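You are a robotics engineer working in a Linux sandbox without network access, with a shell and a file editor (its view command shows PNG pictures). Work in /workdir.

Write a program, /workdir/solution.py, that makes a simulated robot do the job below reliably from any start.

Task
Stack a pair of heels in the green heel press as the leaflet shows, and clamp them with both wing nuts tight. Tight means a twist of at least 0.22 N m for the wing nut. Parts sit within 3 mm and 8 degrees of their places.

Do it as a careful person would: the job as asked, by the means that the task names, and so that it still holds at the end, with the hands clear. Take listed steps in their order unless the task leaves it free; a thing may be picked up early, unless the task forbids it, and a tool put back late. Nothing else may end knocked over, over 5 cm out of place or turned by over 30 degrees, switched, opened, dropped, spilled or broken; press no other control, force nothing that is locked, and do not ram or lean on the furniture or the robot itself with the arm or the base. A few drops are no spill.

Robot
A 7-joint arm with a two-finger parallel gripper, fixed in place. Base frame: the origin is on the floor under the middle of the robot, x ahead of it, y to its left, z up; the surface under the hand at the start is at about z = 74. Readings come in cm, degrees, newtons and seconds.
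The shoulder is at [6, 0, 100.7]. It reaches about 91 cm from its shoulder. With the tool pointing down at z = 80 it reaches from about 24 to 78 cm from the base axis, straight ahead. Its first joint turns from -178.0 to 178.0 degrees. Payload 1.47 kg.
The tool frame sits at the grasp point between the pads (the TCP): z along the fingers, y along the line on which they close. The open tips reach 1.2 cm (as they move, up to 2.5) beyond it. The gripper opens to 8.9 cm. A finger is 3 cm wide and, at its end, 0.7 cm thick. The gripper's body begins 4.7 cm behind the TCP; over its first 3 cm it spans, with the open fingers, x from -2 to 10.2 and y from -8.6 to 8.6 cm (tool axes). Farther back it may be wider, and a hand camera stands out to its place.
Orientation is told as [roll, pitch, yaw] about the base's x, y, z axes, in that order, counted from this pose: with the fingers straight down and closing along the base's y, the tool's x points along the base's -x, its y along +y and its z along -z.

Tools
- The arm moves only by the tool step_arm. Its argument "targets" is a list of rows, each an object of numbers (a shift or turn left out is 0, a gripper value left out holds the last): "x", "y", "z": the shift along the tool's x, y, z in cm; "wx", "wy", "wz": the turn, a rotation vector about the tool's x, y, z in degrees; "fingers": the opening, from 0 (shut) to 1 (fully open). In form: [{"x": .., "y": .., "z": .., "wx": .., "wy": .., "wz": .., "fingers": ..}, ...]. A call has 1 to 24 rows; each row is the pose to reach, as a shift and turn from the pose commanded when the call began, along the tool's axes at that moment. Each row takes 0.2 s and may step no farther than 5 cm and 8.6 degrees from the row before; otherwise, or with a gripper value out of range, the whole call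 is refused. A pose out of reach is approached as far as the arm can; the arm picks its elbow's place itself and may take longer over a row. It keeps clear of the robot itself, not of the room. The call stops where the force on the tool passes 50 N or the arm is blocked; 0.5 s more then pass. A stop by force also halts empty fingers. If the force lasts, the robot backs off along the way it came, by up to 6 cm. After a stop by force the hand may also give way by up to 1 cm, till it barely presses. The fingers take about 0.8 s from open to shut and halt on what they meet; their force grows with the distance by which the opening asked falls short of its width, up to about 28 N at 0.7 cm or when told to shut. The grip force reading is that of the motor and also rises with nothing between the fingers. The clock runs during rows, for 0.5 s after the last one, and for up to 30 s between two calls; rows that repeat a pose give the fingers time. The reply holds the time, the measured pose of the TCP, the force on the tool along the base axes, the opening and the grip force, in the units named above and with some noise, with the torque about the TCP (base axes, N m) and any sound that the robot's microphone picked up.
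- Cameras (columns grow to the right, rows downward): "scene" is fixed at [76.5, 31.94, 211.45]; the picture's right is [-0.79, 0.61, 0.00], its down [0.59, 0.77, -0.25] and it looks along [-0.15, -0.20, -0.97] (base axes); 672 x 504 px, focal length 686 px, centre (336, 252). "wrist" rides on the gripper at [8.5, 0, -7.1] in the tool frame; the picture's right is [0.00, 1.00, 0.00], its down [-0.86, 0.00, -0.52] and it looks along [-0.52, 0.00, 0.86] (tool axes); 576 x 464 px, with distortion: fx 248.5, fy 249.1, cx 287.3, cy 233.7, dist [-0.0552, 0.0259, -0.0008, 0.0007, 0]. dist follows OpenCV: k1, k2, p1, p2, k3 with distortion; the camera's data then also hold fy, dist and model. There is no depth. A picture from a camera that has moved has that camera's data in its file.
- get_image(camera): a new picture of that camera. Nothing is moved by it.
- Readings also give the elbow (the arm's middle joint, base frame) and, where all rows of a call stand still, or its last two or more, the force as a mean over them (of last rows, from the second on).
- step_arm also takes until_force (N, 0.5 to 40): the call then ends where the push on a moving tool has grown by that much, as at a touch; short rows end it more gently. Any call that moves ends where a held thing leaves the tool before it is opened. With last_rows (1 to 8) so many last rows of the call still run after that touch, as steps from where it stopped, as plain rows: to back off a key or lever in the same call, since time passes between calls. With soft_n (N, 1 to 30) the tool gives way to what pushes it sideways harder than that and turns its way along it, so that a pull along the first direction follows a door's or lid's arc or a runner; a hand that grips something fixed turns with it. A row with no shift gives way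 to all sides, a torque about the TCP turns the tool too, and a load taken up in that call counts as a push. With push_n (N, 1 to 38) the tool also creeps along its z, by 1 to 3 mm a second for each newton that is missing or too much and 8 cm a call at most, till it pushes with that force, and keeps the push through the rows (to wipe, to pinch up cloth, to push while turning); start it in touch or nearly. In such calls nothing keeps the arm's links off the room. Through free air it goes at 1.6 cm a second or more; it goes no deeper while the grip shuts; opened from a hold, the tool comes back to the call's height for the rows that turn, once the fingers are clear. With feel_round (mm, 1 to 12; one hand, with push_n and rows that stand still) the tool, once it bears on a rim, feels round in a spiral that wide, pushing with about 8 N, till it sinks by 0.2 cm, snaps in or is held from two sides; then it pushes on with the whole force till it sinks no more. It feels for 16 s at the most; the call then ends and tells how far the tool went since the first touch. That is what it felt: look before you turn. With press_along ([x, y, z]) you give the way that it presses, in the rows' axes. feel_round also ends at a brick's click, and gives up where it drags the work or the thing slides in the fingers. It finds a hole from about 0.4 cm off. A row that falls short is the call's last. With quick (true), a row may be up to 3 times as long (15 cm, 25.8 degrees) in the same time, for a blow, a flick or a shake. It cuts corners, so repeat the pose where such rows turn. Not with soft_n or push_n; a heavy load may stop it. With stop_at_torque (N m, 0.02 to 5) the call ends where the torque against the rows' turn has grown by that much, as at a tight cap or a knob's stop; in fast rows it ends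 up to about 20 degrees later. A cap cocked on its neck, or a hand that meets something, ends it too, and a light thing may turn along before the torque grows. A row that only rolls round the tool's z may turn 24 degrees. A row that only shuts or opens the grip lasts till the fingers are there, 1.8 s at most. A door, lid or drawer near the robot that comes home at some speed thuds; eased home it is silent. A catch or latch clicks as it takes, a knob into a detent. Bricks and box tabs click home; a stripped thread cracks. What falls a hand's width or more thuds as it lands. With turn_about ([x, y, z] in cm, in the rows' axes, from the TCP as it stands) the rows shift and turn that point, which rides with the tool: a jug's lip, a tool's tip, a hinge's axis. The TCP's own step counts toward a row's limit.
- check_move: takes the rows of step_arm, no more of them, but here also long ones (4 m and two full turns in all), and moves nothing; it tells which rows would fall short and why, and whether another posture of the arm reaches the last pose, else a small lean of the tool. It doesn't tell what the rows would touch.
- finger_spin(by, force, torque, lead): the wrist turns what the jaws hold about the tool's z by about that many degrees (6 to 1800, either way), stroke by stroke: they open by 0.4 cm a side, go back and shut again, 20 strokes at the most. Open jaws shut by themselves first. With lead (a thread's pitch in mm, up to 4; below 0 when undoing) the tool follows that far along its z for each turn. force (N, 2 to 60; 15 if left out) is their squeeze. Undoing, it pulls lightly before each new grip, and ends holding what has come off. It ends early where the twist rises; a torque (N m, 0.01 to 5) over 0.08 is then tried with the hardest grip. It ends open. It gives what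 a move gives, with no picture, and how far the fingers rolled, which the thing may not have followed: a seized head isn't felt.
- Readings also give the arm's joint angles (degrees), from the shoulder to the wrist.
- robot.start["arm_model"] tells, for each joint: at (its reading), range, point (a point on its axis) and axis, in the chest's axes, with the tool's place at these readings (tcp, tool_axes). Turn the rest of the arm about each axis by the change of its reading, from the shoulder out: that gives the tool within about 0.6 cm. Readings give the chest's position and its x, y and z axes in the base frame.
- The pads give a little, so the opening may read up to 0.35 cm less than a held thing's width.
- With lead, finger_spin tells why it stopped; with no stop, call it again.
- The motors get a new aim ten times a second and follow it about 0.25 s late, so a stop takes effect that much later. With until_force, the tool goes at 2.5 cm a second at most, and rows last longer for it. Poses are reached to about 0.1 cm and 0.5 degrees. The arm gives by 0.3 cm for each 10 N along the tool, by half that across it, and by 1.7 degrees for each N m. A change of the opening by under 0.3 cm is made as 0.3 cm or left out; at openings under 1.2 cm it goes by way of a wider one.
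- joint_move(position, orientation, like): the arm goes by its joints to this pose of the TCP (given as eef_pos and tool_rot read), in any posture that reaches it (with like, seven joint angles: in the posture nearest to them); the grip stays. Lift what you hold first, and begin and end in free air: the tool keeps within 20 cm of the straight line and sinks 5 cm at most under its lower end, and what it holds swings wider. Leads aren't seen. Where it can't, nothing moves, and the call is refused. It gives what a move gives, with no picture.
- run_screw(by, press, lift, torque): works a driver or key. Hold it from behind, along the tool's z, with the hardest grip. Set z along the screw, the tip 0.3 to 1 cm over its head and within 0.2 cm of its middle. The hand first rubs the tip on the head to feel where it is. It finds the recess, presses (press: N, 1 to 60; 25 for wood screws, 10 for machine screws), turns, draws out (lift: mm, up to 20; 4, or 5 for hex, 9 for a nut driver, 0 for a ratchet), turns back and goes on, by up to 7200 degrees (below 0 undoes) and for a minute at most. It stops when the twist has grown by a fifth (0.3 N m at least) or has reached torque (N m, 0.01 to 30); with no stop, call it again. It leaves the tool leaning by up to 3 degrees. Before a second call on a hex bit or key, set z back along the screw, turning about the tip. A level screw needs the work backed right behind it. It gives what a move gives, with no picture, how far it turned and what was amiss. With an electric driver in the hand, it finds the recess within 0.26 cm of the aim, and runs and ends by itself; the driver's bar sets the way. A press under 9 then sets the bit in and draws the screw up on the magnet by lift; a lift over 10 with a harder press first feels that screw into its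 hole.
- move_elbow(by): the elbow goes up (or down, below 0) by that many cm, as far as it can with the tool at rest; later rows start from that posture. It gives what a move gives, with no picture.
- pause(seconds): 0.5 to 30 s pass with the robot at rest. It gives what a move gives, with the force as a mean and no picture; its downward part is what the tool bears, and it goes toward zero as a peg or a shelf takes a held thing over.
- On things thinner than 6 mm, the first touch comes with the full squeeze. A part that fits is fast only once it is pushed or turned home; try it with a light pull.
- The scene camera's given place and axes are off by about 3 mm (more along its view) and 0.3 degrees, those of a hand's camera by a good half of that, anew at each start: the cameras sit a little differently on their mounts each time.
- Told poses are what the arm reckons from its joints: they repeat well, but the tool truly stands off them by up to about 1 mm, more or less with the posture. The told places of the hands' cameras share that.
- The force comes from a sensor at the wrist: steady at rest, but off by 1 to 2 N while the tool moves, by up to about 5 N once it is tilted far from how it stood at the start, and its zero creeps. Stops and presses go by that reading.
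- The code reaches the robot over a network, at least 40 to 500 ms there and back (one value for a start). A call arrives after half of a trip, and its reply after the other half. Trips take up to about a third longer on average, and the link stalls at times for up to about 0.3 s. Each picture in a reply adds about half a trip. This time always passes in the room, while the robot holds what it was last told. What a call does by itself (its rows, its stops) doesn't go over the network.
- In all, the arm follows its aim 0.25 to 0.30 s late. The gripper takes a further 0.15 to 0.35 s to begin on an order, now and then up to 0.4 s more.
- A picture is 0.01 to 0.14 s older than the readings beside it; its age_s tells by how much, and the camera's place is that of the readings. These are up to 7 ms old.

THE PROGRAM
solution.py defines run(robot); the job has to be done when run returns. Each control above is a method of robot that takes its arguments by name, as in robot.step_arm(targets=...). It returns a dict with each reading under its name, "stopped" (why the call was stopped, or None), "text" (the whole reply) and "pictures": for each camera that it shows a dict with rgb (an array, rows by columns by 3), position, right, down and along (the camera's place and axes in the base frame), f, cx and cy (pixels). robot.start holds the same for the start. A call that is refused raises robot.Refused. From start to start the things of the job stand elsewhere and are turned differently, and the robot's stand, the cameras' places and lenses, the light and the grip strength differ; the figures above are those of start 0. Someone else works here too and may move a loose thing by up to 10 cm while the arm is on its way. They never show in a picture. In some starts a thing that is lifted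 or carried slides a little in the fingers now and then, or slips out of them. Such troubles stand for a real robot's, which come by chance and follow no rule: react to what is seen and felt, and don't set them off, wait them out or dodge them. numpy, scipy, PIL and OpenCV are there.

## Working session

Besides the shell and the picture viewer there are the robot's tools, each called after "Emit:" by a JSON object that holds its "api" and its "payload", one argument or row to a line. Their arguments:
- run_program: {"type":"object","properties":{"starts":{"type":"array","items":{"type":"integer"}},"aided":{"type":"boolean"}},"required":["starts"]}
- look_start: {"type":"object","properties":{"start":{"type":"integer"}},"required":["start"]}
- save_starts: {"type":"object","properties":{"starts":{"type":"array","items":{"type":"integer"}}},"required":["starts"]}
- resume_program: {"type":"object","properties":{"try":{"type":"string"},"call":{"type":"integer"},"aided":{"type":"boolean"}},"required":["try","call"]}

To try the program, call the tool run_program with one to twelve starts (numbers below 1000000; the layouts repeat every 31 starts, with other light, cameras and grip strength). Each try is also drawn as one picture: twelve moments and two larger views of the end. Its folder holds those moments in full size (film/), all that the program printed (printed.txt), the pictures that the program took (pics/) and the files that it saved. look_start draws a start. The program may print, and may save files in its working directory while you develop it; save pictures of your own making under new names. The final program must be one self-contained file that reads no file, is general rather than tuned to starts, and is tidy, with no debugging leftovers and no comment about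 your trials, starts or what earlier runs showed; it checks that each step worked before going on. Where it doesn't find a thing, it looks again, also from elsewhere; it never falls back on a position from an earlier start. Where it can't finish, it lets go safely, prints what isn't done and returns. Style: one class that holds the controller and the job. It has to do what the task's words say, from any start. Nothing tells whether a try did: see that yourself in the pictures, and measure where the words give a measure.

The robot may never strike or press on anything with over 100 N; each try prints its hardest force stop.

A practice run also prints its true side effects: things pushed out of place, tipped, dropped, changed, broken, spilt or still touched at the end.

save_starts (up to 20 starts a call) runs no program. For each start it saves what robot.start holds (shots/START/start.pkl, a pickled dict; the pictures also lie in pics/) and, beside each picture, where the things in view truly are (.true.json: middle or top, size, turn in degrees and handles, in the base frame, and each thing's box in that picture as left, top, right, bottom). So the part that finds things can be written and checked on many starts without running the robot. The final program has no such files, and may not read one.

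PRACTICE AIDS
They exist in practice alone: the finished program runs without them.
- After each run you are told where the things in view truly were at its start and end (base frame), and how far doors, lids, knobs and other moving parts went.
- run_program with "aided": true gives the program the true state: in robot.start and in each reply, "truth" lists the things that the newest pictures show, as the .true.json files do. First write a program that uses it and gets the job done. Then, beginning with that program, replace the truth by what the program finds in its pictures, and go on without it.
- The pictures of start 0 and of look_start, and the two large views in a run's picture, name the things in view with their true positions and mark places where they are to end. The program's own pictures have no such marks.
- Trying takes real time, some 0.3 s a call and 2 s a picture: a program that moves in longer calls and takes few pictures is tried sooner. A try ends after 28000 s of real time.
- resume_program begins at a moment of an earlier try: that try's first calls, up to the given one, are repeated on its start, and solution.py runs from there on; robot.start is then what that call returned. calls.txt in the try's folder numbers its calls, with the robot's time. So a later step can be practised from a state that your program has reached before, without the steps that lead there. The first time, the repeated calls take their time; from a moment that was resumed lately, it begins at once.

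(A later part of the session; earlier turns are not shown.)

```bash
cd /workdir && sed -n 345,680p src/f_job.py
```

```text
        height = PLATE_TOP + LAYER_THICKNESS * (LAYERS.index(kind) if kind in LAYERS else 5)
        if kind in LAYERS:
            seats = [self.press @ shift(x, HEEL_Y, height) for x in (-HEEL_X, HEEL_X)]
        elif kind == NUT:
            seats = [self.press @ shift(x, 0, STUD_TOP) for x in (-STUD_X, STUD_X)]
        else:
            height += MODELS[CAUL].thickness * (kind == BAR)
            seats = [self.press @ shift(z=height) @ turn(Z, yaw) for yaw in (0, 180)]
        return [seat for seat in seats if all(apart(seat, pose) > 2 for pose in taken)]

    def best_seat(self, kind, grip, span, obstacles):
        """The seat that is easiest to reach with a grip, with its posture and cost; or None."""
        options = []
        for seat in self.seats(kind):
            tool = seat @ inverse(grip)
            joints = working_posture(tool, obstacles, entry_height(kind, seat, self.press) + 2)
            if joints is not None and finger_gap(raised(tool, 0.5), span + 1.2, obstacles) > 0.2:
                cost = 0.1 * strain(joints) + 3 * max(0, 2 - arm_gap(joints, obstacles))
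                options.append(SimpleNamespace(pose=seat, joints=joints, cost=cost))
        return min(options, key=lambda option: option.cost, default=None)

    def risk(self, joints, opening):
        """A cost for coming low over places where something unknown shows on the bench."""
        fingers = carry(forward(joints)[0], finger_probes(opening))
        balls = arm_balls(joints)
        balls = balls[balls[:, 2] - balls[:, 3] < BENCH_Z + 8]
        rims = balls[:, None, :2] + balls[:, None, 3:] * circle((0, 0), 0.7, 6)
        points = np.r_[fingers[fingers[:, 2] < BENCH_Z + 4.5, :2], rims.reshape(-1, 2)]
        return min(2 * self.clutter[self.map_cells(points)].sum(), 30)

    def best_grasp(self, kind, pose, obstacles, only_final=False):
        """The best grasp that fits in among the obstacles, or None."""
        if gaps(carry(pose, body_points(kind)) + (0, 0, 0.5), obstacles).min() < -0.5:
            return None
        best, grasps = None, grasps_for(kind, pose)
        for grasp in grasps:
            if apart(grasp.tool, self.tool) < 2.5 and alike(raised(grasp.tool, HOVER), self.tool):
                grasp.cost -= 10
        for grasp in sorted(grasps, key=lambda g: g.cost + 40 * (not g.final)):
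            cost = grasp.cost + 40 * (not grasp.final)
            if (best is not None and cost >= best.cost) or (only_final and not grasp.final):
                break
            for spare in (1.5, 1.1, 0.7):
                grasp.opening = min(grasp.span + spare, FULL_OPENING)
                gap = min(finger_gap(grasp.tool, grasp.opening, obstacles),
                          finger_gap(grasp.tool, grasp.span, obstacles))
                if gap > 0.2 + 0.2 * spare:
                    break
            joints = working_posture(grasp.tool, obstacles) if gap > 0.15 else None
            if joints is None:
                continue
            cost += (10 * (1.5 - spare) + 25 * max(0, 0.6 - gap) + (strain(joints) / 17) ** 2
                     + self.risk(joints, grasp.opening)
                     + 50 * sum(alike(grasp.tool, tool) for tool in self.bad_grasps))
            if grasp.final and kind != NUT:
                seat = self.best_seat(kind, inverse(grasp.tool) @ pose, grasp.span, obstacles)
                grasp.final = seat is not None
                cost += seat.cost if grasp.final else 40
            if (best is None or cost < best.cost) and (grasp.final or not only_final):
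                best, grasp.cost, grasp.joints = grasp, cost, joints
        return best

    def plan_for(self, part, *without):
        return self.best_grasp(part.kind, part.pose, self.obstacles((part,) + without))

    def pick(self, part):
        """Take up a part, after a last look at it from just above."""
        for _ in range(7):
            grasp = self.plan_for(part)
            if grasp is None:
                raise Mishap(f"the {part.kind} cannot be got at")
            hover = raised(grasp.tool, HOVER)
            if alike(self.tool, hover):
                return self.close_on(part, grasp)
            if not self.travel(posture(hover, grasp.joints)):
                self.bad_grasps += [grasp.tool] * 2
                continue
            self.observe()
            if not any(part is other for other in self.loose):
                raise Mishap(f"the {part.kind} is no longer where it was")
        raise Mishap(f"the {part.kind} was not made out well enough")

    def close_on(self, part, grasp):
        self.glide(raised(grasp.tool, 3.5), opening=grasp.opening)
        self.set_fingers(grasp.opening)
        lowest = carry(grasp.tool, finger_probes(grasp.span))[:, 2].min() - BENCH_Z
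        swing = (tip_reach(grasp.span - 0.2) - tip_reach(self.opening)) * -grasp.tool[2, 2]
        height = grasp.tool[2, 3]
        self.bad_grasps.append(grasp.tool)
        blocked = self.glide(raised(grasp.tool, 0.3), 0.4, until_force=4)
        if not blocked and lowest < 0.4 and part.kind not in (CAUL, BAR):
            if self.lower(height - lowest - swing - 0.5, 0.12, 4):
                height = self.tool[2, 3] + swing + lowest
            blocked = height > grasp.tool[2, 3] + 0.4
        if blocked:
            raise Mishap(f"the fingers met something beside the {part.kind}")
        self.glide(raised(grasp.tool, height - grasp.tool[2, 3]))
        self.set_fingers(0)
        if not 0.5 * grasp.span < self.opening < grasp.span + 0.8:
            self.set_fingers(grasp.opening + 0.5)
            raise Mishap(f"the fingers missed the {part.kind}")
        self.forget(part)
        self.held = SimpleNamespace(kind=part.kind, width=self.opening, final=grasp.final,
                                    grip=inverse(grasp.tool) @ part.pose)
        self.rise(4.5)
        self.check_grip()
        self.bad_grasps.pop()

    def check_grip(self):
        """See how the part sits in the fingers; tell how far it has shifted since last seen."""
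        held, view = self.held, self.picture()
        pose, agree = fit_in_hand(view, held.kind, self.tool, held.grip)
        if agree < 0.45:
            held.final = False
            return 0.0
        before, held.grip = held.grip, inverse(self.tool) @ pose
        points = body_points(held.kind)
        return np.linalg.norm(carry(held.grip, points) - carry(before, points), axis=1).max()

    def resting_places(self, margin):
        """Tool poses that lay the held part `margin` clear of all else, each with its rest."""
        kind, obstacles = self.held.kind, self.obstacles()
        room = cv2.distanceTransform((self.bare > 0).astype(np.uint8), cv2.DIST_L2, 3) * MAP_CELL
        places = box(np.arange(-70, 80, 2.5), np.arange(-70, 70, 2.5), (BENCH_Z,))
        reach = np.linalg.norm((places - SHOULDER)[:, :2], axis=1)
        keep = (reach > 28) & (reach < 67) & (room[self.map_cells(places)] > 2)
        places, reach = places[keep], reach[keep]
        effort = (np.linalg.norm((places - self.tool[:3, 3])[:, :2], axis=1) + abs(reach - 48)
                  + 0.5 * np.linalg.norm(places - self.press[:3, 3], axis=1)
                  - 3 * np.minimum(room[self.map_cells(places)], 11))
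        options = []
        for release, rest, cost in ways_to_rest(kind):
            tool = release @ inverse(self.held.grip)
            drop = max(0, 0.05 - carry(tool, finger_probes(self.opening))[:, 2].min())
            if tool[2, 2] > -0.4 or drop > 0.7:
                continue
            points = places[:, None] + carry(rest, body_points(kind)[::3]) * (1, 1, 0)
            costs = (effort + cost + 60 * drop
                     + 0.05 * np.linalg.norm(untwist(inverse(self.tool) @ tool)[3:]))
            options += [(costs[i], places[i], raised(tool, drop), rest)
                        for i in np.nonzero(room[self.map_cells(points)].min(1) > 0.7)[0]]
        for _, place, tool, rest in sorted(options, key=lambda option: option[0]):
            footprint = level((place + carry(rest, body_points(kind)))[:, :2], BENCH_Z - 3)
            if gaps(footprint, obstacles).min() > margin:
                yield shift(*place) @ tool, shift(*place) @ rest

    def ways_down(self, margin, choosy):
        """Ways to set the held part down; if `choosy`, so that it can be taken up properly."""
        obstacles, checks = self.obstacles(), 0
        for tool, pose in islice(self.resting_places(margin), 3000):
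            if finger_gap(tool, self.opening + 1.6, obstacles) < 0.6:
                continue
            joints = working_posture(tool, obstacles, 4)
            if joints is None or self.risk(joints, self.opening) > 6:
                continue
            if choosy:
                checks += 1
                if checks > 250:
                    return
                again = strain(joints) < 60 and self.best_grasp(self.held.kind, pose, obstacles, True)
                if not again or again.cost > 30:
                    continue
            yield tool, pose, posture(raised(tool, 4), joints)

    def set_down(self):
        """Lay the held part on the bench, out of the way."""
        for margin, choosy in ((4.0, True), (1.2, True), (1.0, False)):
            for tool, pose, above in islice(self.ways_down(margin, choosy), 3):
                if self.travel(above):
                    return self.release_at(pose, tool)
        raise Mishap(f"there is no free place for the {self.held.kind}")

    def release_at(self, pose, tool):
        if not self.glide(raised(tool, 0.7), 0.5, until_force=4):
            self.lower(tool[2, 3] - 1.0, 0.12, 4)
        kind = self.held.kind
        self.let_go(1.6)
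        self.loose.append(SimpleNamespace(kind=kind, pose=pose, views=[], trust=0.1))
        self.rise(HOVER)
        self.observe()

    def let_go(self, spare):
        self.held = None
        self.set_fingers(self.opening + spare)

    def move_away(self, part, depth=0):
        """Set a part down elsewhere and look at the place where it lay."""
        place = part.pose[:3, 3].copy()
        self.take(part, depth)
        self.set_down()
        self.look_at(place, 26)

    def take(self, part, depth=0):
        """Pick up a part, first moving away a neighbour that blocks it."""
        if self.plan_for(part) is None and depth < 2:
            near = sorted((other for other in self.loose if other is not part
                           and apart(other.pose, part.pose) < 17),
                          key=lambda other: apart(other.pose, part.pose) + 20 * (other.kind == BAR))
            for other in near:
                if self.plan_for(part, other) is not None:
                    self.move_away(other, depth + 1)
                    break
        self.pick(part)

    def fetch(self, kind):
        """Take up the part of a kind that is easiest to get."""
        if not self.parts(kind):
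            self.search(kind)
        if not self.parts(kind):
            raise Mishap(f"no {kind} was found")
        plans = [(self.plan_for(part), part) for part in self.parts(kind)]
        part = min(plans, key=lambda plan: plan[0].cost if plan[0] else 1e3)[1]
        if kind == NUT:
            self.inspect_nut(part)
            if is_rolled(part.pose) and self.press_wings(part):
                self.inspect_nut(part)
        self.take(part)

    def inspect_nut(self, nut):
        """Look at a nut along its bore, which shows how it lies."""
        yaws = heading(under_nut(nut.pose)) + np.array([90, -90, 60, -60, 120, -120])
        if self.aim_camera(carry(nut.pose, (0, 0, 1.15)), 18, yaws, (0, 12)):
            self.observe()
        if not any(nut is part for part in self.loose):
            raise Mishap("the wing nut is no longer where it was")

    def press_wings(self, nut):
        """Tip both wings of a rolled nut onto the bench; tell whether there was room for it."""
        obstacles = self.obstacles((nut,))
        for yaw in (-90, 90):
            tool = pinch(under_nut(nut.pose) @ shift(y=-0.65 - PAD_HALF), yaw, 0, 0, 2.7, 0.3, 0).tool
            joints = working_posture(tool, obstacles)
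            if joints is None or finger_gap(tool, 2.7, obstacles) < 0.3:
                continue
            if self.travel(posture(raised(tool, HOVER), joints)):
                self.glide(raised(tool, 2.5), opening=2.7)
                self.glide(tool, 0.12, until_force=4)
                self.rise(HOVER)
                nut.views, nut.trust = [], 0.1
                return True
        return False

    # ---- mounting

    def line_up(self, seat, height):
        """Hold the part level above its seat, as it is seen to sit in the fingers now."""
        for _ in range(3):
            self.glide(raised(seat, height) @ inverse(self.held.grip))
            if self.check_grip() < 0.15:
                break

    def thread_on(self, seat):
        """Bring the held part down over its pins or studs; tell whether it is home."""
        kind = self.held.kind
        entry = entry_height(kind, seat.pose, self.press)
        above = raised(seat.pose, entry + 2) @ inverse(self.held.grip)
        if not self.travel(posture(above, seat.joints)):
            return False
        self.line_up(seat.pose, entry + 0.8)
        for offset in SEARCH_OFFSETS:
            if not self.held.final:
                return False
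            tool = shift(*offset) @ seat.pose @ inverse(self.held.grip)
            self.glide(raised(tool, entry + 0.35))
            if not self.glide(raised(tool, entry - 0.7), 0.08, until_force=3):
                break
            self.rise(0.8)
            self.line_up(seat.pose, entry + 0.8)
        else:
            return False
        if not self.glide(raised(tool, 0.4), 0.35, until_force=14):
            self.lower(tool[2, 3] - 0.6, 0.1, 9)
        return self.tool[2, 3] < tool[2, 3] + 0.6

    def stack(self, kind):
        """One go at getting a flat part onto the press."""
        self.fetch(kind)
        seat = self.best_seat(kind, self.held.grip, self.opening, self.obstacles())
        if not (self.held.final and seat is not None and self.thread_on(seat)):
            return self.put_aside()
        self.let_go(1.3)
        self.stacked.append(SimpleNamespace(kind=kind, pose=seat.pose))
        self.rise(HOVER)
        view = self.picture()
        pose = fit([view], kind, seat.pose, (0.1, 0.1, 0.3, 0, 0, 2))
        if support(view, kind, pose)[0] < 0.4 or colour_gap(face_tones(view, kind, pose), kind) > 4:
            self.stacked.pop()
            raise Mishap(f"the {kind} is not on the press")

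    def put_aside(self):
        if self.held is not None:
            self.clear_press()
            self.set_down()

    def clear_press(self):
        """Rise until fingers and part are above the pins and studs, if they are among them."""
        if apart(self.tool, self.press) < 16:
            lowest = self.tool[2, 3] - 3
            self.rise(max(self.press[2, 3] + STUD_TOP + 1.5 - lowest, 0.5))

    # ---- the whole job

    def install(self, kind):
        """Keep at it until all parts of a kind are in place."""
        setbacks = 0
        for _ in range(14):
            if not self.needed(kind) and self.held is None:
                return
            try:
                self.screw_on() if kind == NUT else self.stack(kind)
            except Mishap as mishap:
                print(f"Trying again: {mishap}.")
                self.recover()
        raise Mishap(f"the {kind} could not be put in place")

    def recover(self):
        self.rise(5)
        self.put_aside()
        self.observe()

    def run(self):
        self.find_press()
        self.survey()
        for kind in LAYERS:
            self.search(kind)
        for kind in WANTED:
            if kind != NUT:
                self.install(kind)


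def run(robot):
    HeelPressJob(robot).run()
```

```bash
cd /workdir && cat src/c_vision.py
```

```text
# ----------------------------------------------------------------------------- vision

TO_TONES = np.array([[1 / 3, 1, 0], [1 / 3, -1, 1], [1 / 3, 0, -1]], np.float32)


def make_view(picture, mount=None, tool=None, opening=None):
    """A picture with its camera. For the wrist camera the gripper's own image is masked.

    `tones` holds the logarithms of brightness, of red over green and of green over blue,
    each counted from that of the bench.
    """
    rgb = np.asarray(picture["rgb"], np.float32)
    axes = np.c_[picture["right"], picture["down"], picture["along"]]
    told = frame(Rotation.from_matrix(axes).as_matrix(), picture["position"])
    view = SimpleNamespace(
        rgb=rgb, tones=np.log(rgb + 8) @ TO_TONES, told=told, tool=tool,
        eye=told if mount is None else told @ mount,
        focal=np.array([picture["f"], picture.get("fy") or picture["f"]]),
        centre=np.array([picture["cx"], picture["cy"]]),
        lens=np.zeros(5) if picture.get("dist") is None else np.array(picture["dist"]),
        usable=np.zeros(rgb.shape[:2], np.uint8))
    view.usable[2:-2, 2:-2] = 1
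    if tool is not None:
        view.usable[int(project(view, carry(tool, [2.0, 0, -4.7]))[1]) - 22:] = 0
        for piece in finger_pieces(opening):
            hide(view, carry(tool, piece))
    view.tones -= bench_tones(view)
    return view


def bench_tones(view):
    """The usual tones of the wooden bench in a picture."""
    tones = cv2.blur(view.tones, (5, 5))[::4, ::4][view.usable[::4, ::4] > 0]
    usual = np.array([np.median(tones[:, 0]), 0.15, 0.27])
    for spread, share in ((0.13, 75), (0.09, 75), (0.06, 50), (0.05, 50)):
        wooden = (abs(tones - usual) < (0.45 if share == 50 else 2, spread, spread)).all(1)
        if wooden.sum() > 50:
            usual = np.r_[np.percentile(tones[wooden, 0], share), np.median(tones[wooden, 1:], 0)]
    return usual.astype(np.float32)


def project(view, points):
    local = (points - view.eye[:3, 3]) @ view.eye[:3, :3]
    depth = np.maximum(local[..., 2], 0.5)
    x, y = np.clip(local[..., 0] / depth, -3, 3), np.clip(local[..., 1] / depth, -3, 3)
    k1, k2, p1, p2, k3 = view.lens
    r2 = x * x + y * y
    gain = 1 + r2 * (k1 + r2 * (k2 + r2 * k3))
    bent = np.stack([x * gain + 2 * p1 * x * y + p2 * (r2 + 2 * x * x),
                     y * gain + p1 * (r2 + 2 * y * y) + 2 * p2 * x * y], -1)
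    return bent * view.focal + view.centre


def hide(view, points):
    """Mark the image of a convex body as not to be used."""
    few = points[::len(points) // 13 + 1]
    points = np.r_[points, np.linspace(few[None], few[:, None], 9).reshape(-1, 3)]
    local = carry(inverse(view.eye), points)
    points = points[np.linalg.norm(local[:, :2], axis=1) < 2.8 * local[:, 2]]
    if len(points) > 2:
        hull = cv2.convexHull(project(view, points).round().astype(np.int32))
        cv2.fillConvexPoly(view.usable, hull, 0)
        cv2.polylines(view.usable, [hull], True, 0, 5)


def hide_thing(view, kind, pose, margin=0.0):
    for piece in MODELS[kind].pieces:
        points = carry(pose, piece)
        hide(view, points + margin * unit((points - points.mean(0)) * (1, 1, 0)))


def copy(view):
    """The same view with a mask of its own."""
    return SimpleNamespace(**{**vars(view), "usable": view.usable.copy()})


def sample(image, pixels, how=cv2.INTER_LINEAR):
    """Image values at an array of pixel positions; zero outside the image."""
    pixels = np.asarray(pixels, np.float32)
    rows = pixels.reshape(-1, pixels.shape[-2], 2)
    return cv2.remap(image, rows, None, how).reshape(pixels.shape[:-1] + image.shape[2:])


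def in_sight(view, points):
    return sample(view.usable, project(view, points), cv2.INTER_NEAREST) > 0


def plan_view(view, centre, half, cell):
    """The picture as seen from straight above, on the level plane through `centre`."""
    count = int(round(half / cell))
    steps = np.arange(-count, count + 1) * cell
    points = np.asarray(centre) + np.stack(np.broadcast_arrays(steps, steps[:, None], 0.0), -1)
    pixels = project(view, points)
    per_cell = cell * view.focal[0] / (view.eye[2, 3] - centre[2])
    tones = cv2.GaussianBlur(view.tones, (0, 0), max(0.4 * per_cell, 0.4))
    return sample(tones, pixels), sample(view.usable, pixels, cv2.INTER_NEAREST) > 0, points


def silhouette(pieces, eye):
    """Samples along the outline of a group of convex pieces, as seen from `eye`."""
    ahead = unit(-eye)
    side = unit(np.cross(ahead, UP + (0.13, 0.07, 0)))
    axes = np.c_[side, np.cross(side, ahead), ahead]

    def flatten(points):
        local = (points - eye) @ axes
        return local[:, :2] / local[:, 2:] * np.linalg.norm(eye)

    hulls = [ConvexHull(flatten(piece)) for piece in pieces]
    rims = []
    for piece, hull in zip(pieces, hulls):
        rim = trace(piece[hull.vertices], 0.15, facing=-ahead)
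        for other in hulls:
            if other is not hull:
                depth = flatten(rim[:, :3]) @ other.equations[:, :2].T + other.equations[:, 2]
                rim = rim[depth.max(1) > 0.06]
        rims.append(rim)
    return np.concatenate(rims)


def visible_edges(view, kind, pose):
    """The edge samples of a thing that face the camera, in the thing's own frame."""
    model = MODELS[kind]
    eye = carry(inverse(pose), view.eye[:3, 3])
    facing = (unit(eye - model.edges[:, :3]) * model.edges[:, 6:9]).sum(1)
    if kind == NUT:
        return np.r_[silhouette(model.pieces, eye), model.edges[facing > 0.4]]
    return model.edges[facing > 0.1]


def find_edges(view, points, tangents, styles, reach):
    """Search across each predicted edge: its pixel normal, the offset found and the contrast."""
    pixels = project(view, points)
    along = unit(project(view, points + 0.02 * tangents) - pixels)
    normals = np.c_[-along[:, 1], along[:, 0]]
    steps = np.arange(-np.ceil(reach) - 2, np.ceil(reach) + 2.1, 0.5)
    lines = pixels[:, None] + steps[:, None] * normals[:, None]
    colours = sum(sample(view.rgb, lines + k * along[:, None]) for k in (-0.8, 0, 0.8)) / 3
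    scale = colours.mean((1, 2))[:, None] + 25
    rise = colours[:, 5:-3] - colours[:, 3:-5]
    grey = colours.mean(2)
    contrast = np.sqrt(rise.mean(2) ** 2 + 6 * rise.var(2))
    contrast = np.where(styles[:, None] == HOLE, rise.mean(2), contrast)
    ridge = grey[:, 4:-4] - (grey[:, :-8] + grey[:, 8:]) / 2
    contrast = np.where(styles[:, None] == LINE, ridge, contrast) / scale
    steps = steps[4:-4]
    before, here, after = contrast[:, :-2], contrast[:, 1:-1], contrast[:, 2:]
    peaks = np.where((here >= before) & (here > after), np.maximum(here, 0), 0)
    best = (np.sqrt(peaks) * np.exp(-(steps[1:-1] / reach) ** 2)).argmax(1)
    pick = np.arange(len(best)), best
    bulge = np.minimum(before[pick] + after[pick] - 2 * here[pick], -1e-9)
    offsets = steps[1:-1][best] + np.clip(0.25 * (before[pick] - after[pick]) / bulge, -0.3, 0.3)
    return normals, offsets, peaks[pick]


def measure_edges(view, kind, pose, reach):
    """Edge points in sight, their offsets, contrasts, pixels per cm of shift and styles."""
    edges = visible_edges(view, kind, pose)
    edges = edges[in_sight(view, carry(pose, edges[:, :3]))] if len(edges) else edges
    if len(edges) < 8:
        return None
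    points = carry(pose, edges[:, :3])
    normals, offsets, contrast = find_edges(view, points, edges[:, 3:6] @ pose[:3, :3].T,
                                            edges[:, 9], reach)
    moved = project(view, points[:, None] + 0.01 * np.eye(3)) - project(view, points)[:, None]
    return points, offsets, contrast, np.einsum("nij,nj->ni", moved, normals) * 100, edges[:, 9]


def fit(views, kind, pose, spread, axes=np.eye(3), reaches=(5, 3.5, 2.5, 2, 2), mount_spread=None):
    """Move a thing's pose until its edges lie on those in the pictures.

    `spread` tells how far each shift and turn, along `axes`, may be off beforehand.
    With `mount_spread` the camera's place on the wrist is fitted too and set in the views.
    """
    spreads = np.r_[spread, np.zeros(6) if mount_spread is None else mount_spread] + 1e-5
    values = np.zeros(12)
    pivot = frame(axes, pose[:3, 3])
    if mount_spread is not None:
        values[6:] = untwist(inverse(views[0].told) @ views[0].eye)
    current = pose
    for reach in reaches:
        rows, offsets, weights = [], [], []
        for view in views:
            measured = measure_edges(view, kind, current, reach)
            if measured is None:
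                continue
            points, offset, contrast, slope, _ = measured
            about_thing = np.radians(np.cross(points - current[:3, 3], slope))
            about_eye = np.radians(np.cross(points - view.eye[:3, 3], slope))
            rows.append(np.c_[slope @ axes, about_thing @ axes,
                              -slope @ view.eye[:3, :3], -about_eye @ view.eye[:3, :3]])
            offsets.append(offset)
            weights.append(contrast ** 2 / (contrast ** 2 + 0.06 ** 2))
        if not rows:
            break
        rows, offsets, weights = map(np.concatenate, (rows, offsets, weights))
        step = np.zeros(12)
        for tolerance in (reach, reach / 2, reach / 4, reach / 5):
            trust = weights / (1 + ((offsets - rows @ step) / tolerance) ** 2) ** 2
            step = np.linalg.solve((rows.T * trust) @ rows + np.diag(spreads ** -2),
                                   (rows.T * trust) @ offsets - values / spreads ** 2)
        values += step
        current = pivot @ twist(values[:6]) @ inverse(pivot) @ pose
        if mount_spread is not None:
            for view in views:
                view.eye = view.told @ twist(values[6:])
    return current


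def support(view, kind, pose, style=None):
    """The share of a thing's edges in sight that the picture bears out, and the share in sight."""
    measured = measure_edges(view, kind, pose, 2.5)
    if measured is None:
        return 0.0, 0.0
    _, offsets, contrast, _, styles = measured
    agree = np.clip(contrast / 0.05 - 0.3, 0, 1) * np.exp(-offsets ** 2)
    all_styles = visible_edges(view, kind, pose)[:, 9]
    if style is not None:
        agree, all_styles = agree[styles == style], all_styles[all_styles == style]
    return agree.sum() / max(len(agree), 1), len(agree) / max(len(all_styles), 1)


def edge_field(tones, seen):
    """For twelve directions, how clearly an edge runs that way at each cell of a plan view."""
    tones = tones * np.array([1, 1.6, 1.6], np.float32)
    dx, dy = (cv2.Sobel(tones, cv2.CV_32F, *order, scale=0.125) for order in ((1, 0), (0, 1)))
    xx, yy, xy = (dx * dx).sum(2), (dy * dy).sum(2), (dx * dy).sum(2)
    gain = cv2.erode(seen.astype(np.uint8), np.ones((3, 3))) / (xx + yy + np.float32(0.05 ** 2))
    return [((yy - xx) * np.float32(np.cos(angle)) - xy * np.float32(2 * np.sin(angle))) * gain
            for angle in np.radians(np.arange(0, 360, 30))]


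def sweep(field, cell, outlines, margin):
    """Slide outlines (points and tangents) over an edge field: best score and outline per cell."""
    size = field[0].shape[0] - 2 * margin
    best, which = np.full((size, size), -1, np.float32), np.zeros((size, size), int)
    for index, (points, tangents) in enumerate(outlines):
        cells = np.clip(np.round(points[:, :2] / cell).astype(int), -margin, margin) + margin
        ways = np.round(np.degrees(np.arctan2(tangents[:, 1], tangents[:, 0])) / 15).astype(int)
        total = np.zeros((size, size), np.float32)
        for (column, row), way in zip(cells.tolist(), (ways % 12).tolist()):
            total += field[way][row:row + size, column:column + size]
        total /= len(cells)
        which[total > best] = index
        best = np.maximum(best, total)
    return best, which


def summits(score, least, spacing, count):
    """Rows and columns of the highest local maxima of a score map."""
    top = cv2.dilate(score, np.ones((2 * spacing + 1,) * 2))
    rows, columns = np.nonzero((score >= top) & (score > least))
    return [(rows[i], columns[i]) for i in np.argsort(-score[rows, columns])[:count]]
```

```bash
cd /workdir && cat src/d_finding.py
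```

```text
# ---------------------------------------------------------------------------- finding

def ramp(values, zero, one):
    return np.clip((values - zero) / (one - zero), 0, 1)


def spot_press(view):
    """Likely poses of the press, best first: green patches of its size and shape."""
    cell = 0.5
    tones, seen, points = plan_view(view, (30, 0, BENCH_Z + PLATE_TOP), 80, cell)
    green = ramp(tones[..., 1], -0.19, -0.29) * ramp(tones[..., 2], -0.38, -0.3)
    green = np.where(seen, green, 0).astype(np.float32)
    middle = (len(green) - 1) / 2
    best, best_yaw = np.zeros_like(green), np.zeros_like(green)
    for yaw in range(0, 180, 3):
        aligned = cv2.getRotationMatrix2D((middle, middle), yaw, 1)
        turned = cv2.warpAffine(green, aligned, green.shape)
        inner, outer = (cv2.boxFilter(turned, -1, size, normalize=False)
                        for size in ((51, 19), (59, 27)))
        score = cv2.warpAffine((2 * inner - outer) / (51 * 19), aligned, green.shape,
                               flags=cv2.WARP_INVERSE_MAP | cv2.INTER_LINEAR)
        best_yaw[score > best] = yaw
        best = np.maximum(best, score)
    return [(best[at], shift(*points[at][:2], BENCH_Z) @ turn(Z, best_yaw[at]))
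            for at in summits(best, 0.25, 20, 3)]


def confirm_press(view, guess):
    """The press's pose, the right way round, if its white heel outlines show near the guess."""
    poses = [fit([view], PRESS, guess @ shift(x, y) @ turn(Z, yaw), (1, 1, 0.05, 0, 0, 3),
                 reaches=(7, 5, 3.5, 2.5, 2))
             for x, y, yaw in product((0, -1, 1), (0, -1, 1), (0, 180))]
    best = max(poses, key=lambda pose: support(view, PRESS, pose)[0])
    return best if support(view, PRESS, best)[0] > 0.5 else None


def spot_leaflets(views, press):
    """Poses of the cards that stand behind the press: paper within an outline, none round it."""
    lower = np.linspace(-19, 19, 12)[:, None] * (1, 0, 0) + (0, 0, 0.7)
    slope = np.array([0, 0.5, 0.866])
    side = np.linspace(1, 16, 8)[:, None] * slope + (21, 0, 0.7)
    rims = [(lower, 0.9 * slope), (side, (-0.9, 0, 0)), (side * (-1, 1, 1), (0.9, 0, 0))]
    places = box(np.arange(-80, 30, 0.75), np.arange(9, 30, 0.75), (0,))
    papers = [(ramp(tones[..., 2], -0.1, -0.18) * ramp(tones[..., 0], -0.9, -0.6))
              for tones in (cv2.GaussianBlur(view.tones, (0, 0), 1.2) for view in views)]
    rated = []
    for yaw in range(-9, 10, 3):
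        score = np.zeros(len(places))
        for rim, inward in rims:
            total = count = 0
            inner, outer = (carry(press, places[:, None] + carry(turn(Z, yaw), points))
                            for points in (rim + inward, rim - inward))
            for view, paper in zip(views, papers):
                inner_at, outer_at = project(view, inner), project(view, outer)
                seen = sample(view.usable, inner_at) * sample(view.usable, outer_at)
                total += (seen * (sample(paper, inner_at) - sample(paper, outer_at))).sum(1)
                count += seen.sum(1, dtype=float)
            score += total / (count + 3)
        rated += [(score[i], press @ shift(*places[i]) @ turn(Z, yaw))
                  for i in np.nonzero(score > 0.8)[0]]
    found = []
    for score, pose in sorted(rated, key=lambda entry: -entry[0]):
        if all(apart(pose, other) > 41 for other in found):
            found.append(fit(views, LEAFLET, pose, (0.7, 0.7, 0.2, 0, 0, 2)))
    return found


def outline_places(view, kinds, centre, half, height, yaws, cell, least, count):
    """Poses at which the top face of one of the kinds, at that height, matches the edges."""
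    margin = int(max(np.linalg.norm(MODELS[kind].outline, axis=1).max() for kind in kinds) / cell)
    tones, seen, points = plan_view(view, (*centre[:2], height), half + (margin + 1) * cell, cell)
    tried = list(product(kinds, yaws))
    outlines = [(carry(turn(Z, yaw), MODELS[kind].top[::2, :3]),
                 carry(turn(Z, yaw), MODELS[kind].top[::2, 3:6])) for kind, yaw in tried]
    score, which = sweep(edge_field(tones, seen), cell, outlines, margin + 1)
    places = []
    for row, column in summits(score, least, int(1.5 / cell), count):
        kind, yaw = tried[which[row, column]]
        x, y, _ = points[row + margin + 1, column + margin + 1]
        places.append(shift(x, y, height - MODELS[kind].thickness) @ turn(Z, yaw))
    return places


def face_tones(view, kind, pose):
    """The tones of a flat part's top face, its brightness counted from the bench round it."""
    model = MODELS[kind]
    rim = model.top[:, :3]
    inward = np.cross(UP, model.top[:, 3:6])
    face = carry(pose, np.r_[rim + 0.45 * inward, rim + 0.8 * inward])
    ring = carry(pose, np.r_[rim - 1.6 * inward, rim - 2.6 * inward, rim - 3.6 * inward])
    face, ring = (sample(view.tones, project(view, points))[in_sight(view, points)]
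                  for points in (face, ring))
    if len(face) < 10:
        return np.full(3, 9.0)
    bench = ring[(abs(ring[:, 1:]) < 0.09).all(1), 0]
    return np.median(face, 0) - (np.median(bench) if len(bench) > 10 else 0, 0, 0)


def colour_gap(tones, kind):
    return np.linalg.norm((tones - MODELS[kind].colour) / (0.35, 0.12, 0.13))


def sighting(view, kind, pose):
    """A part as one picture shows it; `trust` tells how well, and how much of it, is seen."""
    agree, seen = support(view, kind, pose)
    if kind == NUT:
        sound = agree > 0.45 and brass_overlap(view, pose) > 0.55
    else:
        holes, holes_seen = support(view, kind, pose, HOLE)
        sound = (agree > (0.55 if kind in LAYERS else 0.68) and holes > 0.35 and holes_seen > 0.4
                 and colour_gap(face_tones(view, kind, pose), kind) < 2.4)
    return SimpleNamespace(kind=kind, pose=pose, views=[view], agree=agree, seen=seen,
                           trust=agree * seen if sound and seen > 0.5 else 0.0)


def settle_flat(views, kind, pose):
    """Fit a flat part as lying level, or as propped up on something if that fits clearly better."""
    reaches = (6, 5, 3.5, 2.5, 2, 2)
    flat = fit(views, kind, pose, (0.5, 0.5, 0.05, 0, 0, 8), reaches=reaches)
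    propped = fit(views, kind, flat, (0.5, 0.5, 0.7, 4, 6, 3), flat[:3, :3], reaches)
    gain = np.mean([support(v, kind, propped)[0] - support(v, kind, flat)[0] for v in views])
    return propped if gain > (0.02 if kind == CAUL else 0.1) else flat


def spot_bars(view, kind, centre, half, bottoms):
    found = [sighting(view, kind, settle_flat([view], kind, pose)) for bottom in bottoms
             for pose in outline_places(view, [kind], centre, half, bottom + MODELS[kind].thickness,
                                        range(0, 180, 2), 0.25, 0.35, 3)
             if colour_gap(face_tones(view, kind, pose), kind) < 3]
    return sorted((part for part in found if part.trust), key=lambda part: -part.trust)[:1]


def spot_layers(view, centre, half, bottom):
    found = []
    for pose in outline_places(view, LAYERS, centre, half, bottom + LAYER_THICKNESS,
                               range(0, 360, 15), 0.2, 0.38, 25):
        tones = face_tones(view, LAYERS[-1], pose)
        kind = min(LAYERS, key=lambda kind: colour_gap(tones, kind))
        if colour_gap(tones, kind) < 2.6 and all(apart(pose, part.pose) > 3 for part in found):
            part = sighting(view, kind, settle_flat([view], kind, pose))
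            if part.trust:
                found.append(part)
    return found


def brass(view):
    """How much each pixel looks like brass."""
    if not hasattr(view, "brass"):
        _, red, yellow = np.moveaxis(cv2.GaussianBlur(view.tones, (0, 0), 0.7), 2, 0)
        likeness = ramp(yellow - 0.9 * red, 0.17, 0.3) * ramp(yellow, 0.15, 0.3)
        view.brass = cv2.morphologyEx(likeness, cv2.MORPH_CLOSE, np.ones((3, 3)))
    return view.brass * view.usable


def nut_image(view, pose, corner, size):
    image = np.zeros((size, size), np.uint8)
    for piece in MODELS[NUT].pieces:
        pixels = (project(view, carry(pose, piece)) - corner) * 16
        cv2.fillConvexPoly(image, cv2.convexHull(pixels.astype(np.int32)), 1, shift=4)
    return image


def nut_window(view, pose):
    """Corner and size of a square of the picture round a nut."""
    middle = carry(pose, (0, 0, 1.1))
    half = int(3.6 * view.focal[0] / ((middle - view.eye[:3, 3]) @ view.eye[:3, 2]).clip(5))
    return project(view, middle).round() - half, 2 * half + 1


def cut_out(image, corner, size):
    return cv2.warpAffine(image, np.c_[np.eye(2), -corner], (size, size))


def brass_overlap(view, pose):
    window = nut_window(view, pose)
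    drawn = nut_image(view, pose, *window) * cut_out(view.usable, *window)
    seen = cut_out(brass(view), *window)
    return (drawn * seen).sum() / max(np.maximum(drawn, seen).sum(), 1)


def on_level(view, pixel, height):
    """The point at a given height that shows at a pixel."""
    ray = cv2.undistortPoints(np.array([[(pixel - view.centre) / view.focal]]), np.eye(3),
                              view.lens)[0, 0]
    ray = view.eye[:3, :3] @ np.r_[ray, 1]
    return view.eye[:3, 3] + ray * (height - view.eye[2, 3]) / min(ray[2], -1e-3)


UPRIGHT = np.eye(4)
ON_ITS_SIDE = shift(0, 1.15, HUB_RADIUS) @ turn(X, 90)
WINGS_DOWN = shift(0, 0.33, 0) @ turn(X, 121) @ shift(0, HUB_RADIUS, -HUB_HEIGHT)
NUT_RESTS = (UPRIGHT, ON_ITS_SIDE, WINGS_DOWN, ON_ITS_SIDE @ turn(Z, 18),
             ON_ITS_SIDE @ turn(Z, -18))


def under_nut(pose):
    """The level frame under a nut's middle, from which its rests are counted."""
    x, y, _ = carry(pose, (0, 0, 1.15))
    bottom = min(carry(pose, piece)[:, 2].min() for piece in MODELS[NUT].pieces)
    if tilt(pose) < 45:
        return shift(x, y, bottom) @ turn(Z, heading(pose))
    return shift(x, y, bottom) @ turn(Z, np.degrees(np.arctan2(pose[0, 2], -pose[1, 2])))


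def settle_nut(views, unders):
    """The pose that fits best among all the ways in which a nut may rest on some frames."""
    poses = [fit(views, NUT, under @ rest, (0.4, 0.4, 0.05, 0, 0, 10))
             for under, rest in product(unders, NUT_RESTS)]
    return max(poses, key=lambda pose: sum(support(view, NUT, pose)[0] for view in views))


def spot_nuts(view, centre, half, bottom):
    _, _, stats, middles = cv2.connectedComponentsWithStats((brass(view) > 0.5).astype(np.uint8))
    found = []
    for area, middle in zip(stats[1:, cv2.CC_STAT_AREA], middles[1:]):
        x, y, _ = point = on_level(view, middle, bottom + 1)
        size = area * ((point - view.eye[:3, 3]) @ view.eye[:3, 2] / view.focal[0]) ** 2
        if not 1.8 < size < 14 or abs(point[:2] - centre[:2]).max() > half:
            continue
        unders = []
        for rest in NUT_RESTS[:3]:
            poses = []
            for yaw in range(0, 360, 15):
                pose = shift(x, y, bottom) @ turn(Z, yaw) @ rest
                corner, width = nut_window(view, pose)
                drawn = np.argwhere(nut_image(view, pose, corner, width)).mean(0)[::-1] + corner
                poses.append(shift(*(point - on_level(view, drawn, bottom + 1))) @ pose)
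            unders.append(max(poses, key=lambda pose: brass_overlap(view, pose)) @ inverse(rest))
        part = sighting(view, NUT, settle_nut([view], unders))
        if part.trust and all(apart(part.pose, other.pose) > 2 for other in found):
            found.append(part)
    return found


def sharpness(part):
    """How good a sighting is: much of the part seen, and from near by."""
    if not part.views:
        return 0.0
    return part.trust / np.linalg.norm(part.views[-1].eye[:3, 3] - part.pose[:3, 3])


def better_of(old, new):
    """What to believe of a part that is sighted again near its known place."""
    view, sharper = new.views[-1], max(old, new, key=sharpness)
    if old.kind not in LAYERS and old.views:
        views = old.views[-2:] + [view]
        if old.kind == NUT:
            pose = settle_nut(views, [under_nut(old.pose), under_nut(new.pose)])
        else:
            pose = settle_flat(views, old.kind, sharper.pose)
        both = sighting(view, old.kind, pose)
        if both.trust and both.agree > new.agree - 0.15:
            both.trust, both.views = max(old.trust, new.trust), views
            return both
    return new if sharpness(new) > 0.8 * sharpness(old) or apart(old.pose, new.pose) > 0.8 else old


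def lingers(view, part):
    """Whether a part's colour still shows at its known place."""
    if part.kind == NUT:
        return brass_overlap(view, part.pose) > 0.3
    return colour_gap(face_tones(view, part.kind, part.pose), part.kind) < 1.1


def looks_bare(tones, seen):
    """The cells of a plan view that have the bench's colour and no sharp edge."""
    slope = np.hypot(*(cv2.Sobel(tones[..., 0], cv2.CV_32F, *order, scale=0.125)
                       for order in ((1, 0), (0, 1))))
    odd = ((abs(tones[..., 1:]) > 0.085).any(2) | (slope > 0.11)) & seen
    odd = cv2.morphologyEx(odd.astype(np.uint8), cv2.MORPH_CLOSE, np.ones((3, 3)))
    return cv2.morphologyEx(odd, cv2.MORPH_OPEN, np.ones((3, 3))) == 0


def fit_in_hand(view, kind, tool, grip):
    """The pose of a held part and how well the picture bears it out."""
    pads = tool @ shift(z=1.9)
    best = 0.0, tool @ grip
    for slide, sink, swing in sorted(product((0, -0.6, 0.6), (0, 0.6, -0.6), (0, -18, 18)),
                                     key=np.count_nonzero):
        guess = pads @ shift(slide, 0, sink) @ turn(Y, swing) @ inverse(pads) @ tool @ grip
        pose = fit([view], kind, guess, (0.4, 0.2, 0.15, 2, 4, 5), tool[:3, :3],
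                   (12, 9, 6, 4, 3, 2.5, 2))
        agree, seen = support(view, kind, pose)
        if agree > best[0] and seen > 0.2:
            best = agree, pose
        if best[0] > 0.7:
            break
    return best[1], best[0]
```

```bash
cd /workdir && cat dbg/trace.py && cat dbg/e3.py && cat t12.py && cat ed.py && cat t9.py && cat dv.py
```

```text
# ======================= debugging wrapper (not part of the final program)
import pickle, traceback, time as _time
np.set_printoptions(suppress=True,precision=2,linewidth=200)
LOG=open('log.txt','w')
def L(*a): print(*a,file=LOG,flush=True)
def PS(p): return '(%.2f %.2f %.2f y%.1f t%.1f)'%(*p[:3,3],heading(p),tilt(p))
class Rec:
    def __init__(s,robot): s._r=robot; s.start=robot.start; s.Refused=robot.Refused; s.n=0; s.truth={}; s.pics=0; s.last=robot.start; s.q=robot.start.get('joint angles')
    def __getattr__(s,name):
        f=getattr(s._r,name)
        def call(**kw):
            s.n+=1
            try: d=f(**kw)
            except Exception as e: L('   #%d %s REFUSED %s'%(s.n,name,e),s.q,np.array(kw.get('like',0)),np.array(kw.get('position',0))); raise
            s.last=d; s.q=d.get('joint angles',s.q)
            if name!='get_image':
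                o={k:v for k,v in kw.items() if k not in('targets','position','orientation','like')}
                t=kw.get('targets'); 
                L('      #%d %s %s %s t%.0f %s %s F%s T%s w%.2f %s'%(s.n,name[:4],(len(t),{k:round(v,2) for k,v in t[-1].items() if abs(v)>.02 or k=='fingers'}) if t else '',o or '',d['time'],d['eef_pos'],d['tool_rot'],d['wrist_force'],d['wrist_torque'],d['grip_width'],(d['stopped'] or '')[:70]),*(('q',np.round(d['joint angles']).astype(int),'dq %.0f'%abs(np.array(d['joint angles'])-kw['like']).max()) if 'like' in kw else ()))
            return d
        return call
class Traced(HeelPressJob):
    def picture(s):
        v=super().picture(); d=s.robot.last; P=dict(d['pictures']['wrist']); P['rgb']=cv2.imencode('.png',P['rgb'])[1]
        P.update(tp=s.tool[:3,3],tR=s.tool[:3,:3],grip=s.opening,truth=d.get('truth'),mount=s.mount,press=s.press,held=s.held and (s.held.kind,s.held.grip),
                 loose=[(p.kind,p.pose) for p in s.loose],stacked=[(p.kind,p.pose) for p in s.stacked],leaflets=s.leaflets,rack=s.rack)
        pickle.dump(P,open('c%04d.pkl'%s.robot.n,'wb')); L('      #%d picture'%s.robot.n); s.truth=d.get('truth') or []
        return v
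    def err(s,kind,pose):
        m=MODELS[kind]; c=carry(pose,(0,0,1.15) if kind==NUT else (0,BREAST_Y+m.length/2 if kind in LAYERS else 0,m.thickness/2))
        T=[t for t in getattr(s,'truth',[]) if t['name']==kind]
        if not T: return ''
        t=min(T,key=lambda t:np.linalg.norm(c-t['centre'])); return 'err %s yaw %.0f/%s tilt %.0f/%s'%(c-t['centre'],heading(pose),t['yaw'],tilt(pose),t['tilt'])
    def check_grip(s):
        r=super().check_grip(); h=s.held; v=untwist(h.grip@(turn(X,180) if h.kind!=NUT else np.eye(4)))
        L('    grip',h.kind,h.grip[:3,3],'up',h.grip[:3,2],'x',h.grip[:3,0],'shift %.2f'%r,'final',h.final,'agree %.2f'%AG[0],s.err(h.kind,s.tool@h.grip)); return r
    def close_on(s,part,g):
        L('  grasp',part.kind,PS(part.pose),'tool y%.0f lean %.0f'%(heading(g.tool),180-tilt(g.tool)),'span %.1f open %.1f cost %.0f final %s'%(g.span,g.opening,g.cost,g.final),s.err(part.kind,part.pose)); return super().close_on(part,g)
    def release_at(s,pose,*a):
        L('  set down',PS(pose)); return super().release_at(pose,*a)
    def survey(s):
        L('press',PS(s.press),'mount',untwist(s.mount),'leaflets',[PS(l) for l in s.leaflets]); super().survey()
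        L('known',[p.kind[:4] for p in s.loose],'rack',s.rack is not None and PS(s.rack)); cv2.imwrite('bare.png',((s.bare[::-1]+1)*127).astype(np.uint8))
    def save(s):
        st={k:v for k,v in vars(s).items() if k not in('robot','truth')}
        st['loose']=[SimpleNamespace(**{**vars(p),'views':[]}) for p in s.loose]
        pickle.dump(st,open('state%04d.pkl'%s.robot.n,'wb'))
    def fetch(s,kind):
        L('FETCH',kind,'at call',s.robot.n,'cpu %.0f'%_time.process_time()); s.save(); return super().fetch(kind)
AG=[0]; _fih=fit_in_hand
def fit_in_hand(*a):
    r=_fih(*a); AG[0]=r[1]; return r
_mi=Mishap.__init__
def _init(s,m): L('MISHAP',m); _mi(s,m)
Mishap.__init__=_init
def run(robot):
    job=Traced(Rec(robot))
    try: job.run()
    except Exception: L(traceback.format_exc()); print(traceback.format_exc()[-200:])
    L('END cpu %.0f'%_time.process_time())
def resumed(robot,path):
    job=Traced(Rec(robot)); st=pickle.load(open(path,'rb'))
    for k in('tool','joints','opening','force','torque'): st.pop(k,None)
    vars(job).update(st); job.trail=[]; job.clutter=st.get('clutter',job.bare<-1); job.robot.n=int(path[-8:-4]); return job
def guarded(f):
    try: f()
    except Exception: L(traceback.format_exc()[-900:]); print(traceback.format_exc()[-150:])
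def run(robot):
    job=resumed(robot,'/workdir/runs/012_start9/state0528.pkl')
    def go():
        for i in range(5):
          try:
            job.fetch(NUT)
            g=job.held.grip
            if g[2,2]<-.98 and abs(g[0,0])>.9: break
            job.put_aside()
          except Mishap: job.recover()
        job.picture(); job.save(); L('saved',job.robot.n)
    guarded(go)
import sys
from dv import *
def offline(n):
    f=f'v/job{n}.pkl'
    j=HeelPressJob.__new__(HeelPressJob)
    if os.path.exists(f) and 'new' not in sys.argv: vars(j).update(load(f)); return j
    V=views(n); Q,m,Ls=load(f'v/cal{n}.pkl')
    d=load(f'shots/{n}/start.pkl')
    j.__init__(SimpleNamespace(start=d)); j.press,j.leaflets,j.mount=Q,Ls,m
    for v in V.values(): v.eye=v.told@m; j.observe(v)
    for p in j.loose: p.views=[]
    j.robot=None; pickle.dump(vars(j),open(f,'wb')); return j
if __name__=='__main__':
  for n in range(int(sys.argv[1]),31,2):
    j=offline(n); out=[]
    nuts=j.parts(NUT); others=[p for p in j.loose if p.kind!=NUT]
    worst=[]
    for p in others:
        if p.kind==BAR: g=j.plan_for(p,*j.parts(CAUL))
        else: g=j.plan_for(p)
        worst.append('-' if g is None else 'F' if g.final else 'r')
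    j.loose=nuts
    j.stacked=[SimpleNamespace(kind=CAUL,pose=j.press@shift(z=5.6)),SimpleNamespace(kind=BAR,pose=j.press@shift(z=6.8))]
    for p in nuts:
        g=j.plan_for(p)
        out.append('t%.0f%s '%(tilt(p.pose),'R'*is_rolled(p.pose))+('NONE' if g is None else '%s c%.0f l%.0f s%.0f'%('F' if g.final else 'r',g.cost,180-tilt(g.tool),strain(g.joints))))
    print(n,''.join(worst),out,flush=True)
def sub(path,*pairs):
    path='/workdir/src/'+path if '/' not in path else path
    s=open(path).read()
    for a,b in pairs:
        if isinstance(a,tuple):
            i=s.index(a[0]); j=s.index(a[1],i) if a[1] else len(s); s=s[:i]+b+s[j:]
        else:
            assert s.count(a)==1,(path,a,s.count(a)); s=s.replace(a,b)
    open(path,'w').write(s)
import sys
from dv import *
run=sys.argv[1]; ims=[]
for n in sys.argv[2:]:
    v,P=cview(f'runs/{run}/c{int(n):04d}.pkl'); tool=frame(P['tR'],P['tp'])
    items=list(P['loose'])+list(P['stacked'])
    if P['held']: items.append((P['held'][0],tool@P['held'][1])); c=(tool@P['held'][1])[:3,3]
    else:
        near=sorted(P['loose']+P['stacked'][-1:],key=lambda it:np.linalg.norm(it[1][:3,3]-carry(tool,(0,0,6))))
        c=near[0][1][:3,3]
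    ims.append(draw(v,items,2.2,(c,90),False)); cv2.putText(ims[-1],n,(5,20),0,.6,(0,255,255),2)
while len(ims)%3: ims.append(ims[0]*0)
cv2.imwrite('v/a.png',np.vstack([np.hstack(ims[i:i+3]) for i in range(0,len(ims),3)]))
import pickle,cv2,numpy as np,json,glob,time
from mont import mont
import lib
from lib import *
np.set_printoptions(suppress=True,precision=2,linewidth=200)
def load(f): return pickle.load(open(f,'rb'))
def oldview(f):
    P=load(f); return make_view(P,None,frame(P['tR'],P['tp']),P['grip'])
def draw(view,items,scale=1.5,crop=None,mask=True):
    im=np.clip(255*(view.rgb/255)**.75,0,255).astype(np.uint8)[:,:,::-1].copy()
    if mask:
        e=cv2.morphologyEx(view.usable,cv2.MORPH_GRADIENT,np.ones((2,2))); im[e>0]=(255,0,255)
    x0=y0=0
    if crop is not None:
        c=project(view,np.array(crop[0],float)); r=crop[1]; x0,y0=int(c[0]-r),int(c[1]-r)
        im=cv2.warpAffine(im,np.float32([[1,0,-x0],[0,1,-y0]]),(2*r,2*r))
    im=cv2.resize(im,None,fx=scale,fy=scale,interpolation=cv2.INTER_CUBIC)
    for it in items:
        kind,pose=it[:2]
        e=visible_edges(view,kind,pose); px=(project(view,carry(pose,e[:,:3]))-(x0,y0)+.5)*scale-.5
        for p in px: cv2.circle(im,tuple(np.round(p*16).astype(int).tolist()),10,(0,255,0),-1,cv2.LINE_AA,4)
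        if len(it)>2: cv2.putText(im,it[2],tuple(px.mean(0).astype(int).tolist()),0,.45,(0,255,255),1)
    return im
def start_views(n):
    d=load(f'shots/{n}/start.pkl'); tool=frame(Rotation.from_euler('xyz',d['tool_rot'],degrees=True).as_matrix(),d['eef_pos'])@TOOL_DOWN
    return make_view(d['pictures']['scene']),make_view(d['pictures']['wrist'],None,tool,d['grip_width'])
def truth(n):
    out={}
    for c in('wrist','scene'):
        j=json.load(open(f'shots/{n}/pics/000_{c}.true.json'))
        for t in [v for v in j.values() if isinstance(v,list)][0]: out[(t['name'],tuple(t['centre']))]=t
    return list(out.values())
def views(n,run=9):
    return {t:oldview(f'runs/{run:03d}_start{n}/{t}.pkl') for t in 'p0 p1 p2 p3 p4 s0 s1 s2 s3'.split()}
def calib(n,V):
    P=load(f'runs/009_start{n}/P.pkl')
    sc=[]
    for Q in(P,P@turn(Z,180)):
        Q=fit([V['p0']],PRESS,Q,(1,1,.1,0,0,3),reaches=(9,7,5,3.5,2.5,2)); sc.append((support(V['p0'],PRESS,Q)[0],Q))
    Q=max(sc,key=lambda a:a[0])[1]
    vs=[V[f'p{i}'] for i in range(5)]
    Q=fit(vs,PRESS,Q,(.5,.5,.3,0,0,1),reaches=(6,4,3,2.5,2,2),mount_spread=(.2,.2,.3,.25,.25,.25))
    m=inverse(vs[0].told)@vs[0].eye
    for v in V.values(): v.eye=v.told@m
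    return Q,m,[s for s,_ in sc]
def truth_run(n,run=9):
    out={}
    for f in sorted(glob.glob(f'runs/{run:03d}_start{n}/*.pkl')):
        P=load(f)
        if isinstance(P,dict):
            for t in P.get('truth') or []: out[(t['name'],tuple(t['centre']))]=t
    return list(out.values())
import os
def cached(n):
    f=f'v/cal{n}.pkl'; V=views(n)
    if not os.path.exists(f):
        Q,m,_=calib(n,V); pickle.dump((Q,m,spot_leaflets([start_views(n)[0],V['p0'],V['s0'],V['s3']],Q)),open(f,'wb'))
    Q,m,Ls=load(f)
    for v in V.values():
        v.eye=v.told@m
        for L in Ls: hide(v,carry(L,MODELS[LEAFLET].pieces[0]))
        for p in MODELS[PRESS].pieces[:3]: hide(v,carry(Q,p))
    return V,Q,Ls,truth_run(n)
def centre_of(k,p):
    if k==NUT: return carry(p,(0,0,1.15))
    m=MODELS[k]; return carry(p,(0,BREAST_Y+m.length/2 if k in LAYERS else 0,m.thickness/2))
def cview(f):
    P=load(f); P['rgb']=cv2.imdecode(P['rgb'],1); return make_view(P,P['mount'],frame(P['tR'],P['tp']),P['grip']),P
def job_from(f):
    j=HeelPressJob.__new__(HeelPressJob); j.chance=np.random.default_rng(0); vars(j).update(load(f)); j.clutter=getattr(j,'clutter',j.bare<-1); return j
def PS(p): return '(%.2f %.2f %.2f y%.1f t%.1f)'%(*p[:3,3],heading(p),tilt(p))
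```

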